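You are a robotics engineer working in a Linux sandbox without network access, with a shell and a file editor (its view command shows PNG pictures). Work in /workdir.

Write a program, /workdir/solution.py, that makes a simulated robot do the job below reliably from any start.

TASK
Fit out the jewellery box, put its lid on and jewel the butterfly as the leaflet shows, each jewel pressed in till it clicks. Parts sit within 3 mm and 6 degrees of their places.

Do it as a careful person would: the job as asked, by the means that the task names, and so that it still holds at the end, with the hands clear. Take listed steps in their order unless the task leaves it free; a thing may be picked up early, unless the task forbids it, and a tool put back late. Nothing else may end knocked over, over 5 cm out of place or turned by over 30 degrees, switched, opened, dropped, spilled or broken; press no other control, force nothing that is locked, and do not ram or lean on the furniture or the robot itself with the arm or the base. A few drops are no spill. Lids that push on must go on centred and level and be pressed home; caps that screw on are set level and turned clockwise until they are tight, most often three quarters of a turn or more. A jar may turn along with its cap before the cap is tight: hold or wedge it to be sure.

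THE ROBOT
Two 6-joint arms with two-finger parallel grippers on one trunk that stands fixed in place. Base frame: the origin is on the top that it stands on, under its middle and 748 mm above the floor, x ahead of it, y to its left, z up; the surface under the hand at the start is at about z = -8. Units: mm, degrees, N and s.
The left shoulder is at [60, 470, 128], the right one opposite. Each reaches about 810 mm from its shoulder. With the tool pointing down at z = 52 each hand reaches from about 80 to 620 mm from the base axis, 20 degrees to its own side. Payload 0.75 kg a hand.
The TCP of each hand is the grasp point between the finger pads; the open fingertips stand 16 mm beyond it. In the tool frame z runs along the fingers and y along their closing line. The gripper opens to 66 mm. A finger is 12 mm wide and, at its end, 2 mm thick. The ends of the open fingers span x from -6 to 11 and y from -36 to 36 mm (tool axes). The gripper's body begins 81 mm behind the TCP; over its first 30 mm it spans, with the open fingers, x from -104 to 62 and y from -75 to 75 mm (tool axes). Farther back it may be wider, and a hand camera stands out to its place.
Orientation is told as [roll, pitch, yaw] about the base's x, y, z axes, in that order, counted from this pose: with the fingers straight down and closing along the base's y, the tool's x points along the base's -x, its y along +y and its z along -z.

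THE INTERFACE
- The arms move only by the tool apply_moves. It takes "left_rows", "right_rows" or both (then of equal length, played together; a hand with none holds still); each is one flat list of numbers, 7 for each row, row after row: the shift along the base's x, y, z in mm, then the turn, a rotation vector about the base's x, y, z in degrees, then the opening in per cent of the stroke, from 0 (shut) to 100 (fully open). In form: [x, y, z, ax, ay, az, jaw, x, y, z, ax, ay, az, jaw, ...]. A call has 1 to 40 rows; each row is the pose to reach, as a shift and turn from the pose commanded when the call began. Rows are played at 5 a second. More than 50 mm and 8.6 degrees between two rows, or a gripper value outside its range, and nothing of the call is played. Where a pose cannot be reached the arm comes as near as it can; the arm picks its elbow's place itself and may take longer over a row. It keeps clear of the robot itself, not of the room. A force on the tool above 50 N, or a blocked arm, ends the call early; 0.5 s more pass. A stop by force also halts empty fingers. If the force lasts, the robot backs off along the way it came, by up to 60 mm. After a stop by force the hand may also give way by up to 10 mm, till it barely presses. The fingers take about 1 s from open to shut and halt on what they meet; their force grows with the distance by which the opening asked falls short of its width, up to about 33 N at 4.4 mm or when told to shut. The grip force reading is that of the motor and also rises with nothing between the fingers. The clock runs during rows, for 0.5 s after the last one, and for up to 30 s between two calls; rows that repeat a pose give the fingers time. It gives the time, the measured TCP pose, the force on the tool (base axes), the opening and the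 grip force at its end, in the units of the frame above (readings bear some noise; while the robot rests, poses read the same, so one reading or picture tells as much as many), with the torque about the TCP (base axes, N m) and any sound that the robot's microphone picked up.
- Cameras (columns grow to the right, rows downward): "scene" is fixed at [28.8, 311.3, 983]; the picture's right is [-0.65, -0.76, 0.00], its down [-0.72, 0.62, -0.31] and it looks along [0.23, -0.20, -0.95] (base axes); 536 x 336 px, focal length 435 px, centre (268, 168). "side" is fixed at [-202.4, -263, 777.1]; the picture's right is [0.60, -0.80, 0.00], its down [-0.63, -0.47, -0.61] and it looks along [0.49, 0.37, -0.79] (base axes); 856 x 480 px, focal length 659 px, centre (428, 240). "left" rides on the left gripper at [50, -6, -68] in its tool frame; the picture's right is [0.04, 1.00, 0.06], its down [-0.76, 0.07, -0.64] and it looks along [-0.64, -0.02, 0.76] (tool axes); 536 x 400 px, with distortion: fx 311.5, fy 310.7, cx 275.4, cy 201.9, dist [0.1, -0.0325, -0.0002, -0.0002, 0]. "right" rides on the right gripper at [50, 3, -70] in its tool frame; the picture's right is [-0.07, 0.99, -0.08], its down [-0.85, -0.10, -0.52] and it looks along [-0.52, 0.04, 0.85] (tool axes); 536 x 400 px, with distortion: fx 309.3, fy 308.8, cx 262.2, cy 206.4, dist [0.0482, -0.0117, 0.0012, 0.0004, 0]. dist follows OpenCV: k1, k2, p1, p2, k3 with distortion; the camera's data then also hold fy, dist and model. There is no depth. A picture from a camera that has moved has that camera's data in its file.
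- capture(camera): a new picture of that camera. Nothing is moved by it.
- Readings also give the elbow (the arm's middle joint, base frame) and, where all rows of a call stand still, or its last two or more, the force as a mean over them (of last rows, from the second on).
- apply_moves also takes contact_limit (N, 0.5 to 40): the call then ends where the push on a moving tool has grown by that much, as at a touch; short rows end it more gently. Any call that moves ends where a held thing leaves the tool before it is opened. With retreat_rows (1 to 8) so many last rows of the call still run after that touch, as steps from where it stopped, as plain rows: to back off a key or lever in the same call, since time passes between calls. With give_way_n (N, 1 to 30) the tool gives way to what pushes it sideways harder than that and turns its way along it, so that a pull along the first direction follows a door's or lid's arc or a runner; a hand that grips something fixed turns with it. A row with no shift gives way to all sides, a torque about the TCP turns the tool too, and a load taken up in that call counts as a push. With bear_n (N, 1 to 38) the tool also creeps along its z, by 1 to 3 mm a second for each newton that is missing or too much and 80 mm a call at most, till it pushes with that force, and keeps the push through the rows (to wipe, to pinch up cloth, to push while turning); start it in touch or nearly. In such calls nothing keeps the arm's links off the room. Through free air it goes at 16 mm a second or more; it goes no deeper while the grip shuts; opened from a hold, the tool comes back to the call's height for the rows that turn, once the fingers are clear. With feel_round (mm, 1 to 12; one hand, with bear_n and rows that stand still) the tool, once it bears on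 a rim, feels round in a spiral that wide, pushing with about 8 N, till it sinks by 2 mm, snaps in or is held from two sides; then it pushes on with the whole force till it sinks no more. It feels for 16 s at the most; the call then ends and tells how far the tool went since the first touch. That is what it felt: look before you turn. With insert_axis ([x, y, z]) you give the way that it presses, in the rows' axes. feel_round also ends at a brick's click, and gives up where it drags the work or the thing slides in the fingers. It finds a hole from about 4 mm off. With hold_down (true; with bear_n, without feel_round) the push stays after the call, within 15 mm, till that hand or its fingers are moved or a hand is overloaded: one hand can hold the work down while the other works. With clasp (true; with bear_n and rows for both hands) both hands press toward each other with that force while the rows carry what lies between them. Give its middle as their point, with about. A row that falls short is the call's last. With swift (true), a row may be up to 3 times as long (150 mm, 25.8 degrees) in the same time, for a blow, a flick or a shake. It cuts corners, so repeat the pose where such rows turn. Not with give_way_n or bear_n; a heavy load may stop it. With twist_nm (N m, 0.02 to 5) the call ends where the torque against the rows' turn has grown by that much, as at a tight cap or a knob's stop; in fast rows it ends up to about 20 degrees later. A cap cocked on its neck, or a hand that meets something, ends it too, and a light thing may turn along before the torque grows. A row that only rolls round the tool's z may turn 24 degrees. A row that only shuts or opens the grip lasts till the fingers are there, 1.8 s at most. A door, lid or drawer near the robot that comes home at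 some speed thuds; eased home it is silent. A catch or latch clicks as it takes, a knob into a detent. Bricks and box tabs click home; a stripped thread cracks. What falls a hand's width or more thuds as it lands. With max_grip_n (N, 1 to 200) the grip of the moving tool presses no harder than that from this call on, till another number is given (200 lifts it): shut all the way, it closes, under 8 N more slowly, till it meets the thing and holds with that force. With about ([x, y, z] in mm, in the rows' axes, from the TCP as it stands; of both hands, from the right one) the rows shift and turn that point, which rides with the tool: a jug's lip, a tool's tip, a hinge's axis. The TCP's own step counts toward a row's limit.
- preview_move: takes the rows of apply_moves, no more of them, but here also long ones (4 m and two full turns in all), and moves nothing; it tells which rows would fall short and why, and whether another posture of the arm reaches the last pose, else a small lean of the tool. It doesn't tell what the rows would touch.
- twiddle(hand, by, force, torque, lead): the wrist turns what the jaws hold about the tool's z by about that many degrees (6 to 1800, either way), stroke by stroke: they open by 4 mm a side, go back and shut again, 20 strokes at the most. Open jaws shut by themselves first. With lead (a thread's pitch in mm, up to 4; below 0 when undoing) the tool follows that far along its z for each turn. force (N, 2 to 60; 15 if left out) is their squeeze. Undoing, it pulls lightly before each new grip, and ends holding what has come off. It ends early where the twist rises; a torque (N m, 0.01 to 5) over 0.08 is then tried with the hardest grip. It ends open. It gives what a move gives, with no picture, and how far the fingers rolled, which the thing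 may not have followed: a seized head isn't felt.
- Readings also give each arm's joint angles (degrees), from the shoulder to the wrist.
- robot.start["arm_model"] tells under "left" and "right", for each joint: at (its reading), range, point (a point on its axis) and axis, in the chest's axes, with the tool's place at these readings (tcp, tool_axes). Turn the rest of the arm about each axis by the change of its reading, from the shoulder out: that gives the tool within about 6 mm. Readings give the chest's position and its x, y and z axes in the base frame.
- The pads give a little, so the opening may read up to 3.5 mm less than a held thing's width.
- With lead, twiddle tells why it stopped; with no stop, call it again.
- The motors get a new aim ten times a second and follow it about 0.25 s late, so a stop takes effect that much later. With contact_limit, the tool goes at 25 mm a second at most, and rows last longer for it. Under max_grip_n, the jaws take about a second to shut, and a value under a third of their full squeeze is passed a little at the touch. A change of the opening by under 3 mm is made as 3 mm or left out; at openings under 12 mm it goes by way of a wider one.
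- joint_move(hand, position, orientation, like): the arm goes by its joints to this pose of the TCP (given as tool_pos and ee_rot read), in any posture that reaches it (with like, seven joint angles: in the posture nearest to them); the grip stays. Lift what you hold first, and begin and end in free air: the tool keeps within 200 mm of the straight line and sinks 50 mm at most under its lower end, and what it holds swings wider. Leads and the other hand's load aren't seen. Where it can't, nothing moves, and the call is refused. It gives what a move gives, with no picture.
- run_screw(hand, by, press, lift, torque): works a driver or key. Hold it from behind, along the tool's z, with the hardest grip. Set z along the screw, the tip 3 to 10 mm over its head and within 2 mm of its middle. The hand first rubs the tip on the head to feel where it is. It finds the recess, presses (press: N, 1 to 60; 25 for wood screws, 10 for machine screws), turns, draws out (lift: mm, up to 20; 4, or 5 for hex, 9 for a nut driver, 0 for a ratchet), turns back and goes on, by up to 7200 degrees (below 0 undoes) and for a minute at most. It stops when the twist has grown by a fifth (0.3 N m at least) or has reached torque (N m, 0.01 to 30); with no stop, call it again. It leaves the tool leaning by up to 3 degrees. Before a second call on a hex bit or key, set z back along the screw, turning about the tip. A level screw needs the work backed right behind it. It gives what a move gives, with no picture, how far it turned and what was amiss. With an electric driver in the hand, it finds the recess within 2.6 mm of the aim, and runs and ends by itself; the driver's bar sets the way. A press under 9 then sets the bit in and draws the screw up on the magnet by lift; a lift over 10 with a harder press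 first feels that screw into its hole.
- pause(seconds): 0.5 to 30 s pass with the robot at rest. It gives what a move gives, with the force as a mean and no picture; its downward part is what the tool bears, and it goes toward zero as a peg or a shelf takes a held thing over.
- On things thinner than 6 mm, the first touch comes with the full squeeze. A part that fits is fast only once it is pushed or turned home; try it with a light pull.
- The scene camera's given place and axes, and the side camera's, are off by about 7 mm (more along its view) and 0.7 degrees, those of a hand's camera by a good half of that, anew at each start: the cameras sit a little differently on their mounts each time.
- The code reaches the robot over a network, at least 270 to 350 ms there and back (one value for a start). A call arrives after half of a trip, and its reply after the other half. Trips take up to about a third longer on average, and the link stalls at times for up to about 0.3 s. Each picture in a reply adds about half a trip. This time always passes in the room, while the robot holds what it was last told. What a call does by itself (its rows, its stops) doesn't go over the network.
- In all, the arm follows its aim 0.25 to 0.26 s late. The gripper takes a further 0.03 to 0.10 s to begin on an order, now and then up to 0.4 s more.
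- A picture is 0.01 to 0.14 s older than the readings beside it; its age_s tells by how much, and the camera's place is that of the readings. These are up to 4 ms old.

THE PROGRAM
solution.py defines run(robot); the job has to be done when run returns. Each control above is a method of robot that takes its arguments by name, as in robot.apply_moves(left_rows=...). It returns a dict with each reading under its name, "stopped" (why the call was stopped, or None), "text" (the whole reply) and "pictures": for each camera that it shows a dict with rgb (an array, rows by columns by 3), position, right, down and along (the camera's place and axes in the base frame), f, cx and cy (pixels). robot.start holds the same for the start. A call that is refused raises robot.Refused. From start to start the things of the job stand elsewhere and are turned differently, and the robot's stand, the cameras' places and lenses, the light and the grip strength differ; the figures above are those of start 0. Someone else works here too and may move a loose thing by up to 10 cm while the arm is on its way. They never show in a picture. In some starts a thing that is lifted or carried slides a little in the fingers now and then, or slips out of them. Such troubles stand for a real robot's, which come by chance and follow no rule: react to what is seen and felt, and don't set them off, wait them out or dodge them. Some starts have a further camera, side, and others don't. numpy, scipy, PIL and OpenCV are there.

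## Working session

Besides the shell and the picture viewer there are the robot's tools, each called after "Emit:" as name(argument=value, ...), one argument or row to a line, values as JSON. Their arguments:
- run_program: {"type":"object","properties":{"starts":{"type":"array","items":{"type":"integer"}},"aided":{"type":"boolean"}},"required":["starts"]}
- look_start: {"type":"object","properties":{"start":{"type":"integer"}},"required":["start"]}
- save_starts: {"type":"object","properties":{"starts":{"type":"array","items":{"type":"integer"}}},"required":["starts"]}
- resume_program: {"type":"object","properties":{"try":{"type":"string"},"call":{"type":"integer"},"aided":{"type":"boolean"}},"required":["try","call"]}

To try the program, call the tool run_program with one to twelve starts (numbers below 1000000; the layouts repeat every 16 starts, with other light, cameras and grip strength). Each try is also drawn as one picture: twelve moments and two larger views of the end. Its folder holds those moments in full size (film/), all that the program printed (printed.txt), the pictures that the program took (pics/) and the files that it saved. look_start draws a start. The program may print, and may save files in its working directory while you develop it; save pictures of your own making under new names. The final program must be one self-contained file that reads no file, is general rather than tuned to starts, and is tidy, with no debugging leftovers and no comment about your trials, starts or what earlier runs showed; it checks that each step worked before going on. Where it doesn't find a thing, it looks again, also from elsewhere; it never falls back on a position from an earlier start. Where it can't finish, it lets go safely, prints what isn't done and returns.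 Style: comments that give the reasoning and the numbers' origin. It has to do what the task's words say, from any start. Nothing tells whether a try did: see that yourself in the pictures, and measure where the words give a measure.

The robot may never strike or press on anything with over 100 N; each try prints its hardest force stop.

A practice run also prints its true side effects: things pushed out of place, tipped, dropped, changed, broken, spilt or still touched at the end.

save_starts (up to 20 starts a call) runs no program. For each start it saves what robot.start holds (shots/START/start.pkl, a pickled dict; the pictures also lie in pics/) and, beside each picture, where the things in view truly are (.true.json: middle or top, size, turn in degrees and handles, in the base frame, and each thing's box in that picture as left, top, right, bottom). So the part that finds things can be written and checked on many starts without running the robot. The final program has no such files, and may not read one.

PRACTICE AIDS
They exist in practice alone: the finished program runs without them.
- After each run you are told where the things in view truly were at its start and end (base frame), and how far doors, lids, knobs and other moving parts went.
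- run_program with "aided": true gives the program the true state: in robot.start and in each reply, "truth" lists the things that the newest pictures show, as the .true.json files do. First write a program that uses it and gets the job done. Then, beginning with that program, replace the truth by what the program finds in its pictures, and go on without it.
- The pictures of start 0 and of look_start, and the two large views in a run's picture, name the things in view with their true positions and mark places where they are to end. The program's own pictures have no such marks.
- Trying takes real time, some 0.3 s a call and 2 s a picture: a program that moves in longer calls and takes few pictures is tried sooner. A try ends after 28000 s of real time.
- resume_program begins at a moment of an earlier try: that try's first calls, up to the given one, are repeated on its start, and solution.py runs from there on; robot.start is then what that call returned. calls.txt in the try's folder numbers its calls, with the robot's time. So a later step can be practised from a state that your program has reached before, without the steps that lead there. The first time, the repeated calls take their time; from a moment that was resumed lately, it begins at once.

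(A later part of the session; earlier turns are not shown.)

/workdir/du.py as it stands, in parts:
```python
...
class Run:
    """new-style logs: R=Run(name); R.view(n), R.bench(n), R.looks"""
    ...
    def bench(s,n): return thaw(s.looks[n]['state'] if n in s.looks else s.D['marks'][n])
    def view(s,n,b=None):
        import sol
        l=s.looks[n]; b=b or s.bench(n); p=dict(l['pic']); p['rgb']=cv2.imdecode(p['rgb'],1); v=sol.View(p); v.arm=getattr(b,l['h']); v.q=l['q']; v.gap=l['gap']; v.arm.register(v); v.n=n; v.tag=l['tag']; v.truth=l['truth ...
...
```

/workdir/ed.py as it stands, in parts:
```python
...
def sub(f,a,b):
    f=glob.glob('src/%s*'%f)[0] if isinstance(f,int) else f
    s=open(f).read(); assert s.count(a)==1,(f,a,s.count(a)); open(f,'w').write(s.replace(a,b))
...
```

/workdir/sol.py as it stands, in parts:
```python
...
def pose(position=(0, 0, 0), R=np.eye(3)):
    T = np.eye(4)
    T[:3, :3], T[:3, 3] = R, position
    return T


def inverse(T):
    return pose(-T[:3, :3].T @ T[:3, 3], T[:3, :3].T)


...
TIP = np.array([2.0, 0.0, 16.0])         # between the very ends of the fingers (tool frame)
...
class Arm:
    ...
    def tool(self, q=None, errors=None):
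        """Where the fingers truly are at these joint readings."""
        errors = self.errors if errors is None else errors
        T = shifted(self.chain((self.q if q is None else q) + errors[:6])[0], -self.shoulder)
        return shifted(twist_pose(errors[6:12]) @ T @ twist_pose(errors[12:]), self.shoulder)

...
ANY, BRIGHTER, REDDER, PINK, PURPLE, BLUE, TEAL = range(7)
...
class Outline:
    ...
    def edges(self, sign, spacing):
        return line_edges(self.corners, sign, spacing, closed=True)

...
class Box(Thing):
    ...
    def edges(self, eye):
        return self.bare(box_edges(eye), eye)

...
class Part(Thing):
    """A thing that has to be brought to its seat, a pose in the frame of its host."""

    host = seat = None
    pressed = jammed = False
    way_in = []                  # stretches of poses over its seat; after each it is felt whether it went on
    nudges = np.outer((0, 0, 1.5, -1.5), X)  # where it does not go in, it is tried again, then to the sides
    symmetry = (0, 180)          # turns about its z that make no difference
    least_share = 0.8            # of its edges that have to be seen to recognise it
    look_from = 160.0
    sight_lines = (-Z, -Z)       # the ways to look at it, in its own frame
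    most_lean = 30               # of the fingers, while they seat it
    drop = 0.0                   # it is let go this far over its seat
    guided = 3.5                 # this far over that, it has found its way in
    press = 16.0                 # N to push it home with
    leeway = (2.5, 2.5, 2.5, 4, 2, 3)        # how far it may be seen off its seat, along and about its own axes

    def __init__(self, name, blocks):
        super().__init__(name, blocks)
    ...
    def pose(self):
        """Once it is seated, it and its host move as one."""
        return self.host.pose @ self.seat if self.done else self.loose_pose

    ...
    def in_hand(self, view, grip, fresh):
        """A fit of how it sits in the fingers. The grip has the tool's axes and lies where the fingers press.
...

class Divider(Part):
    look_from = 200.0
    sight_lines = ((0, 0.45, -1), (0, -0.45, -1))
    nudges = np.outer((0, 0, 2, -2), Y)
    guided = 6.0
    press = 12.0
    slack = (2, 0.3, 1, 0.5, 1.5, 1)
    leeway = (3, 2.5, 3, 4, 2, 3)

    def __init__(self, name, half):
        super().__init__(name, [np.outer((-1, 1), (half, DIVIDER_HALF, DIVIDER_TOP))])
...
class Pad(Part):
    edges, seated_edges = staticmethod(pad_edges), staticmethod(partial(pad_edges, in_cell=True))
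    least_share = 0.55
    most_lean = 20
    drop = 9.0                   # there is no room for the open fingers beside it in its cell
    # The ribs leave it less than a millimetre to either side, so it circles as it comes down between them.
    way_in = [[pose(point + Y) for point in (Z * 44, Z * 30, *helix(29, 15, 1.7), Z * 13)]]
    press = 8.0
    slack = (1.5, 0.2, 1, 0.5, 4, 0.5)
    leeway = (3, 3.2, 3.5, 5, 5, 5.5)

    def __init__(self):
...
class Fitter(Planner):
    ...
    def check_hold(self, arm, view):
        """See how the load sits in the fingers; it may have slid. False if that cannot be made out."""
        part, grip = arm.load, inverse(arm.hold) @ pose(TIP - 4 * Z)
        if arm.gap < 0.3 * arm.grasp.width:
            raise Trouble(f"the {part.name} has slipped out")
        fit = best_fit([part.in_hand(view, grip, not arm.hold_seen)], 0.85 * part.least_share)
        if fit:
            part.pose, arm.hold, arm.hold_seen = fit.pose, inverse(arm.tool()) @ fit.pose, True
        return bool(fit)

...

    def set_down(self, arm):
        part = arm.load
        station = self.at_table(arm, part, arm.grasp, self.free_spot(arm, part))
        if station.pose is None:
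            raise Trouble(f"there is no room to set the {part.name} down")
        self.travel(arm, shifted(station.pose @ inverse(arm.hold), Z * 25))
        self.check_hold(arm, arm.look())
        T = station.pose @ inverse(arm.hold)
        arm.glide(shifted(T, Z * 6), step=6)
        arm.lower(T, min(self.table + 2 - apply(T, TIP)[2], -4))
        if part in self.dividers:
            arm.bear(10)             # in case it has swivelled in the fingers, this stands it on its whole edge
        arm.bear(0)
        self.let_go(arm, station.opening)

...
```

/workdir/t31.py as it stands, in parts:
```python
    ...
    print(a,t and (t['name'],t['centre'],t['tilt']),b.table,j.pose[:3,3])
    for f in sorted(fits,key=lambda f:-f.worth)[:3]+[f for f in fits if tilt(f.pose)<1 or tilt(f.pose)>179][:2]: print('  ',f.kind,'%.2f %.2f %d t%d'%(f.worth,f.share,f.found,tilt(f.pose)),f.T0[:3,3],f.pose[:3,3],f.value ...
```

```bash
cd /workdir && cat t40.py && cat du.py && cat dev_log.py dev_run.py build.py ed.py && ls runs | tail -15
```

```text
# in-hand jewel fits: x offset with z fixed, per look, old vs near-side edges
from du import *; from sol import *; import sys,glob,os
np.set_printoptions(precision=1)
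def near(p,cut):
    def f(eye):
        e=p.edges(eye); return select(e,(e[2]==ANY)|(e[0][:,:2]@unit(eye[:2])>-cut*p.rounding))
    return f
S={k:[] for k in range(3)}; SH={k:[] for k in range(3)}
for d in sorted(glob.glob('runs/%s*'%sys.argv[1])):
    r=os.path.basename(d); R=Run(r); seq=[]
    def flush():
        if len(seq)>=3:
            a=np.array(seq)[:3]
            for k in range(3): S[k].append(a[1:,k,0]-a[0,k,0]); SH[k]+=list(a[:,k,1:])
            if np.ptp(a[:,1,0])>0.6: print(r,n,a[:,0,0],a[:,1,0],a[:,1,1])
        seq.clear()
    for n in sorted(R.looks):
        tag=R.looks[n]['tag']
        if tag[0] not in ('pick','aim'): flush(); continue
        b=R.bench(n); v=R.view(n,b); A=v.arm; p=A.load
        if not isinstance(p,Jewel): flush(); continue
        if tag[0]=='pick': H=A.hold
        T=A.tool()@H; grip=inverse(H)@pose(TIP-4*Z)
        F=[fit_pose([v],e,T,(1.5,.3,.01,.01,.01,.01),FINE,[(0,),(1.5,),(-1.5,)],grip) for e in (p.edges,near(p,0.3),near(p,-0.1))]
        seq.append([(f.values[0],f.share,f.found) for f in F])
np.set_printoptions(precision=2)
for k in range(3): print(k,np.percentile(np.abs(S[k]),[50,80,90,95,99],axis=0).T.ravel(),np.mean(S[k],0),np.percentile(SH[k],[1,5,50],axis=0).T.ravel())
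import pickle,cv2,numpy as np
np.set_printoptions(precision=2,suppress=True,linewidth=200)
def load(r): return pickle.load(open(f'runs/{r}/log.pkl','rb'))
def sheet(ims,cols,out='v/a.png',scale=1,labels=None):
    o=[]
    for i,im in enumerate(ims):
        im=np.ascontiguousarray(np.clip(im,0,255).astype(np.uint8))
        if im.ndim==2: im=np.dstack([im]*3)
        if scale!=1: im=cv2.resize(im,None,fx=scale,fy=scale,interpolation=cv2.INTER_CUBIC if scale>1 else cv2.INTER_AREA)
        im=im.copy(); cv2.putText(im,str(labels[i] if labels is not None else i),(3,14),0,0.45,(255,0,0),1); o.append(im)
    H=max(i.shape[0] for i in o); W=max(i.shape[1] for i in o)
    o=[np.pad(i,((0,H-i.shape[0]),(0,W-i.shape[1]),(0,0))) for i in o]
    while len(o)%cols: o.append(o[0]*0)
    cv2.imwrite(out,np.vstack([np.hstack(o[i:i+cols]) for i in range(0,len(o),cols)])[...,::-1])
class FR:
    def __init__(s,st): s.start=st
def replay(run,start=None):
    """bench + views of a run (final errors)"""
    import sol
    D=load(run); s=int(run.split('start')[1].split('_')[0]) if start is None else start
    b=sol.Bench(FR(pickle.load(open(f'shots/{s%16}/start.pkl','rb')))); st=D['state']; b.table=st['table']
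    for a in b.arms: vars(a).update(st['arms'][a.name])
    for a in b.arms:
        if len(a.errors)==15: a.errors=np.insert(a.errors,9,[0,0,0])
    for t,p in zip(b.things,st['poses']): t.pose=p
    V={}
    for l in D['log']:
        if l['kind']!='look': continue
        p=dict(l['pic']); p['rgb']=cv2.imdecode(p['rgb'],1); v=sol.View(p); v.arm=getattr(b,l['h']); v.q=l['q']; v.gap=l['gap']; v.arm.register(v); v.n=l['n']; v.tag=l['tag']; v.truth=l['truth']; V[v.n]=v
    return b,V,D
def draw(v,items,s=1,r=10):
    from sol import apply,inverse
    im=cv2.resize(v.rgb,None,fx=s,fy=s,interpolation=cv2.INTER_CUBIC)
    for T,edges in items:
        P=edges(apply(inverse(T),v.pose[:3,3]))[0] if callable(edges) else edges
        for u in v.project(apply(T,P)): cv2.circle(im,tuple(np.round(((np.clip(u,-999,999)+.5)*s-.5)*16).astype(int)),r,(255,255,0),-1,cv2.LINE_AA,4)
    return im
def crop(im,v,p,w,s=1):
    u=v.project(np.asarray(p,float)); return cv2.getRectSubPix(np.float32(im),(int(w*s),int(w*s)),tuple(map(float,(u+.5)*s-.5)))
def world(b,D,V=None):
    """truth frame -> my frame, from box and lid; and the truth list"""
    from sol import heading,wrap,pose,rot_z
    tr=[l for l in D['log'] if l['kind']=='scene'][0]; g=lambda s:[t for t in tr['truth'] if s in t['name']]
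    box=g('box')[0]; a=[wrap(heading(b.box.pose[:3,0])-box['yaw'],180)]
    if g('lid'):
        lid=g('lid')[0]; a+=[wrap(heading(b.lid.pose[:3,0])-lid['yaw'])]+[heading(b.lid.pose[:3,3]-b.box.pose[:3,3])-heading(np.subtract(lid['centre'],box['centre']))]*2
    a=np.mean(a); return pose(b.box.pose[:3,3]-rot_z(a)@(*box['centre'][:2],box['foot_top_z'][0]),rot_z(a)),tr['truth'],tr['n']
S16=(17,18,19,20,21,22,25,26,29,30)
import io
def thaw(st):
    import sol
    class U(pickle.Unpickler):
        def persistent_load(s,k): return getattr(sol,k,None)
    return U(io.BytesIO(st)).load()
class Run:
    """new-style logs: R=Run(name); R.view(n), R.bench(n), R.looks"""
    def __init__(s,r):
        s.D=load(r); s.looks={l['n']:l for l in s.D['log'] if l['kind']=='look'}; s.calls={l['n']:l for l in s.D['log']}
    def bench(s,n): return thaw(s.looks[n]['state'] if n in s.looks else s.D['marks'][n])
    def view(s,n,b=None):
        import sol
        l=s.looks[n]; b=b or s.bench(n); p=dict(l['pic']); p['rgb']=cv2.imdecode(p['rgb'],1); v=sol.View(p); v.arm=getattr(b,l['h']); v.q=l['q']; v.gap=l['gap']; v.arm.register(v); v.n=n; v.tag=l['tag']; v.truth=l['truth']; return v
    def between(s,a,b): return [n for n in s.looks if a<=n<=b]
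    def show(s,ns,cols=3,scale=1,over=True):
        ims=[]
        for n in ns:
            b=s.bench(n); v=s.view(n); ims.append(draw(v,[(t.pose,t.edges) for t in (b.box,*b.parts()) if over and t.pose is not None and not(b.lid.done and t in (b.box,b.pad,*b.dividers))],r=6))
        sheet(ims,min(cols,len(ims)),scale=scale,labels=['%d %s'%(n,' '.join(s.looks[n]['tag'][:4])) for n in ns])
import pickle, time, traceback, zlib, base64, io, sys
np.set_printoptions(precision=1, suppress=True, linewidth=200)
LOG, MARKS, NOTES = [], {}, []
class Spy:
    def __init__(s, robot):
        s.r = robot; s.start = robot.start; s.Refused = robot.Refused; s.truth = robot.start.get('truth'); s.n = 0; s.t = 0
    def __getattr__(s, k):
        f = getattr(s.r, k)
        def g(**a):
            r = f(**a); s.n += 1; s.t = r.get('time_s', s.t)
            if k == 'capture': s.pic = r['pictures'][a['camera']]; s.truth = r.get('truth')
            else:
                LOG.append(dict(kind=k, n=s.n, args=a, tag=tags(), r={x: y for x, y in r.items() if x not in ('pictures', 'truth')}))
                for x in r['text'].split('\n'):
                    if 'heard' in x: note(x)
                if r['stopped']: note('STOPPED', r['stopped'], tags())
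            return r
        return g
def tags():
    f = sys._getframe(2); tag = []
    while f and len(tag) < 7:
        if f.f_code.co_name not in ('wrapped', 'play', 'follow'): tag.append(f.f_code.co_name)
        f = f.f_back
    return tag
def note(*a):
    NOTES.append('%d %.0fs ' % (SPY.n, SPY.t) + ' '.join('%.2f' % x if isinstance(x, float) else str(x) for x in a))
_look = Arm.look
def look(self):
    v = _look(self)
    p = dict(self.robot.pic); p['rgb'] = cv2.imencode('.png', np.asarray(p['rgb']))[1]
    v.n = self.robot.n
    LOG.append(dict(kind='look', n=self.robot.n, h=self.name, pic=p, truth=self.robot.truth, q=v.q, gap=v.gap, pose=v.pose, tag=tags(), state=freeze(BENCH)))
    return v
Arm.look = look
class Freezer(pickle.Pickler):
    def persistent_id(s, o):
        if isinstance(o, Spy): return 'SPY'
        if isinstance(o, View): return 'NOTHING'
        if isinstance(o, type) and globals().get(o.__name__) is o and o.__module__ == Arm.__module__: return o.__name__
class Thawer(pickle.Unpickler):
    def persistent_load(s, k): return globals().get(k)
def freeze(b):
    f = io.BytesIO(); s, b.sightings = b.sightings, []; Freezer(f).dump(b); b.sightings = s; return f.getvalue()
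def mark(b, label=''):
    MARKS[b.robot.n] = freeze(b); note('MARK', label)
def dump(b):
    mark(b, 'end'); pickle.dump(dict(log=LOG, marks=MARKS), open('log.pkl', 'wb')); open('notes.txt', 'w').write('\n'.join(NOTES) + '\n')
def begin(robot):
    global SPY, BENCH
    SPY = Spy(robot)
    if 'RESUME' in globals():
        SPY.n = RESUME[0]; BENCH = Thawer(io.BytesIO(zlib.decompress(base64.b64decode(RESUME[1])))).load()
    else: BENCH = Fitter(SPY)
    return BENCH
def tru(part):
    T = [t for t in SPY.truth or [] if t['name'].endswith(part.name)]
    if not T or part.pose is None: return ''
    t = min(T, key=lambda t: norm(t['centre'] - part.pose[:3, 3]))
    return 'TRUE %s %s y%d t%d' % (t['name'][:9], np.array(t['centre'], int), t['yaw'], t['tilt'])
def where(p): return 'None' if p.pose is None else '%s y%.0f t%.0f' % (p.pose[:3, 3], heading(p.pose[:3, 0]), tilt(p.pose))
def watch(cls, name, after, before=lambda *a, **k: None):
    f = getattr(cls, name)
    def wrapped(*a, **k):
        m = before(*a, **k); r = f(*a, **k); note(name, *after(r, m, *a, **k)); return r
    setattr(cls, name, wrapped)
_best_fit = best_fit
def best_fit(fits, least):
    global LAST
    f = _best_fit(fits, least); g = f or max(fits, key=lambda f: f.share, default=None)
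    LAST = g and '%.2f/%d %s' % (g.share, g.found, g.values[:6]); return f
_trouble = Trouble.__init__
def trouble_init(s, *a): note('TROUBLE', *a); _trouble(s, *a)
Trouble.__init__ = trouble_init
watch(Thing, 'track', lambda r, m, t, v, d, *_: (t.name, d, r or 'FAILED', LAST))
watch(Stock, 'find_clasp', lambda r, m, b: (np.array([b.box.clasp_votes(v) * 10 for t, v, _ in b.sightings if t is b.box]),))
watch(Part, 'in_box', lambda r, m, *a: (LAST,))
watch(Arm, 'lower', lambda r, m, a, T, *_: ('from', m, 'to', (apply(a.tool(), TIP) - apply(T, TIP)) @ rot_z(heading(T[:3, 0])), 'push', a.push), lambda a, T, *_: (apply(a.tool(), TIP) - apply(T, TIP)) @ rot_z(heading(T[:3, 0])))
watch(Stock, 'inspect', lambda r, m, b, p, a: (a.name, r or 'FAILED', [k[:9] for k in p.kinds], where(p), tru(p), 'off %s' % p.off_seat() if p.host and norm(p.off_seat()[:3]) < 30 else ''))
watch(Stock, 'locate', lambda r, m, b, t, a: (t.name, where(t), tru(t)))
watch(Stock, 'take_stock', lambda r, m, b, *a, **k: ('; '.join('%s %s' % (t.name, 'LOST' if t.lost else where(t)) for t in (b.board, *b.dividers) if not getattr(t, 'done', 0)), ' '.join('%s%d' % (j.pose[:2, 3].astype(int), len(j.kinds)) for j in b.jewels if not j.done)))
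watch(Planner, 'plan', lambda r, m, b, p: (r[0].name, 'lean', r[1].lean, 'at', apply(r[1].pose, TIP), 'cost', r[2].cost, 'open', r[2].opening, 'direct' if r[3] else 'VIA TABLE', '%.1fs' % (time.process_time() - m)), lambda *a: time.process_time())
watch(Fitter, 'check_hold', lambda r, m, b, a, v, **k: ('gap', a.gap, LAST, '' if r else 'UNSEEN', 'slid', (a.hold - inverse(a.grasp.pose))[:3, 3], pose_twist(a.hold @ a.grasp.pose)[3:], tru(a.load)))
watch(Fitter, 'press', lambda r, m, b, a, p: ('push', LOG[-2]['r'][a.name + '_wrist_force'][2], 'off', apply(inverse(p.host.pose @ p.seat), (a.tool() @ a.hold)[:3, 3] if a.load else apply(a.tool(), TIP) - Z * p.hull[:, 2].max()), 'clicks', int(a.clicked)))
watch(Fitter, 'push_home', lambda r, m, b, p: (p.name, 'JAMMED' if p.jammed else 'ok'))
watch(Bench, 'adjust', lambda r, m, b: (r or 'FAILED', len(b.sightings)))
def run(robot):
    b = begin(robot); t0 = time.time()
    try:
        for k, (kind, host, seat) in enumerate(b.steps()[:globals().get('UPTO', 99)]):
            if k < len(b.box.guests) + len(b.lid.guests): continue
            b.prepare(kind)
            if k == 0: note('table', b.table, b.left.errors, b.right.errors, where(b.box), tru(b.box))
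            mark(b); note('=====', k, kind)
            if not b.fit(kind, host, seat): print('FAILED', kind); break
        b.withdraw()
    except Exception: traceback.print_exc(file=sys.stdout)
    print('done', len(b.box.guests) + len(b.lid.guests), 'calls', SPY.n, 'cpu %.0f' % time.process_time())
    dump(b)
import glob,sys
src='\n'.join(open(f).read().rstrip('\n')+'\n' for f in sorted(glob.glob('src/*.py')))
open('sol.py','w').write(src)
extra=''.join('\n\n'+open(f).read() for f in sys.argv[1:])
open('solution.py','w').write(src+extra)
import glob
def sub(f,a,b):
    f=glob.glob('src/%s*'%f)[0] if isinstance(f,int) else f
    s=open(f).read(); assert s.count(a)==1,(f,a,s.count(a)); open(f,'w').write(s.replace(a,b))
def redo(f,name,new,nth=0):
    """replace a whole def/class (by its header text) with new text"""
    f=glob.glob('src/%s*'%f)[0] if isinstance(f,int) else f
    L=open(f).read().split('\n'); i=[k for k,l in enumerate(L) if l.strip().startswith(('def %s('%name,'class %s('%name,'class %s:'%name))][nth]
    ind=len(L[i])-len(L[i].lstrip()); j=i+1
    while j<len(L) and (not L[j].strip() or len(L[j])-len(L[j].lstrip())>ind): j+=1
    if new:
        while not L[j-1].strip(): j-=1
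    open(f,'w').write('\n'.join(L[:i]+(new.strip('\n').split('\n') if new else [])+L[j:]))
020_start46
020_start47
020_start51
021_start33
021_start34
021_start38
021_start41
021_start53
021_start55
021_start56
021_start58
021_start59
021_start60
021_start61
021_start62
```

```bash
cd /workdir && export OMP_NUM_THREADS=1 && cat > t41.py <<'E'
# in-hand divider: BRIGHTER vs ANY
from du import *; from sol import *; import sys,glob,os
np.set_printoptions(precision=1)
D=[]
for d in sorted(glob.glob('runs/%s*'%sys.argv[1])):
    r=os.path.basename(d); R=Run(r)
    for n in sorted(R.looks):
        tag=R.looks[n]['tag']
        if tag[0] not in ('pick','aim','set_down'): continue
        b=R.bench(n); v=R.view(n,b); A=v.arm; p=A.load
        if not isinstance(p,Divider): continue
        grip=inverse(A.hold)@pose(TIP-4*Z); p.pose=A.tool()@A.hold
        f1=p.in_hand(v,grip,tag[0]=='pick')
        e=p.edges(Z); p.held_edges=lambda g,gap:(lambda eye:(e[0],e[1],0*e[2]))
        f2=p.in_hand(v,grip,tag[0]=='pick')
        D.append((f1.share,f2.share,*(f1.values-f2.values)))
        if f1.share<0.72 or f2.share<0.72 or np.abs(f1.values-f2.values).max()>0.8: print(r,n,tag[0],'%.2f %.2f'%(f1.share,f2.share),f1.values,f2.values)
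np.set_printoptions(precision=2)
print(len(D)); print(np.percentile(np.abs(D),[1,5,50,95,99],axis=0))
E
python3 build.py dev_log.py dev_run.py && time python3 t41.py 021 | tail -50
```

```text
021_start34 134 pick 0.91 0.91 [ 1.1  0.1 -1.9  0.1  0.5 -0.2] [ 1.1  0.1 -1.4  0.1 -0.8 -0.2]
021_start34 179 aim 0.89 1.00 [0.1 0.  0.3 0.  0.6 0.1] [ 0.1 -0.2 -1.9 -0.1 -1.1 -0.4]
021_start38 139 aim 0.63 0.91 [-0.2 -0.   1.5 -0.   0.3 -0.1] [-0.2 -0.1  1.4 -0.   0.5 -0. ]
021_start41 185 aim 0.86 0.98 [ 0.1 -0.1 -0.4 -0.   0.2 -0.2] [ 0.1 -0.2 -2.5 -0.1 -1.5 -0.2]
021_start41 234 aim 0.90 0.92 [ 0.  0.  0. -0. -0. -0.] [ 0.1 -0.1 -1.3 -0.1 -0.7  0. ]
021_start56 181 aim 0.96 1.00 [-0.   0.  -1.1 -0.   0.7  0. ] [ 0.1  0.  -0.2  0.   0.   0. ]
021_start56 183 aim 0.88 1.00 [ 0.  -0.  -0.1 -0.   0.1 -0. ] [ 0.2  0.   0.9 -0.  -0.6 -0. ]
021_start58 184 aim 0.92 0.98 [ 0.2  0.  -0.7  0.   0.5  0.1] [ 0.2  0.1 -1.8  0.  -0.8  0.1]
021_start59 141 aim 0.44 0.93 [-0.  -0.1  0.1 -0.  -0.4 -0. ] [ 0.   0.  -0.1  0.   0.1 -0.2]
021_start59 143 aim 0.61 0.94 [-0.   0.   0.1  0.  -0.4 -0.2] [ 0.  -0.  -0.1  0.   0.2 -0.3]
021_start62 177 aim 0.54 0.81 [ 0.  -0.  -0.2 -0.  -0.  -0. ] [ 0.  -0.  -0.2 -0.  -0.  -0.1]
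021_start62 220 aim 0.65 0.89 [-0.   0.   0.   0.   0.1 -0.1] [ 0.   0.   0.  -0.   0.1 -0.2]
108
[[0.55 0.84 0.   0.   0.   0.   0.   0.  ]
 [0.76 0.89 0.   0.   0.   0.   0.   0.  ]
 [0.9  0.98 0.01 0.01 0.02 0.   0.03 0.01]
 [1.   1.   0.12 0.12 0.87 0.04 0.67 0.08]
 [1.   1.   0.22 0.2  1.97 0.07 1.7  0.31]]
real	0m13.308s
user	0m12.660s
sys	0m0.568s
```

```bash
cd /workdir && cp -r src src_ctx7 && python3 - <<'E'
from ed import *
sub(80,"0.85 * part.least_share)","part.held_share)")
sub(45,"    least_share = 0.8            # of its edges that have to be seen to recognise it\n","    least_share = 0.8            # of its edges that have to be seen to recognise it\n    held_share = 0.68            # the same in the fingers, where the hand shades it\n")
sub(45,"class Divider(Part):\n","class Divider(Part):\n    held_share = 0.42\n")
sub(45,"    least_share = 0.55\n","    least_share, held_share = 0.55, 0.47\n")
E
python3 build.py dev_log.py dev_run.py && python3 -c "import solution"
```

```text
(no output)
```

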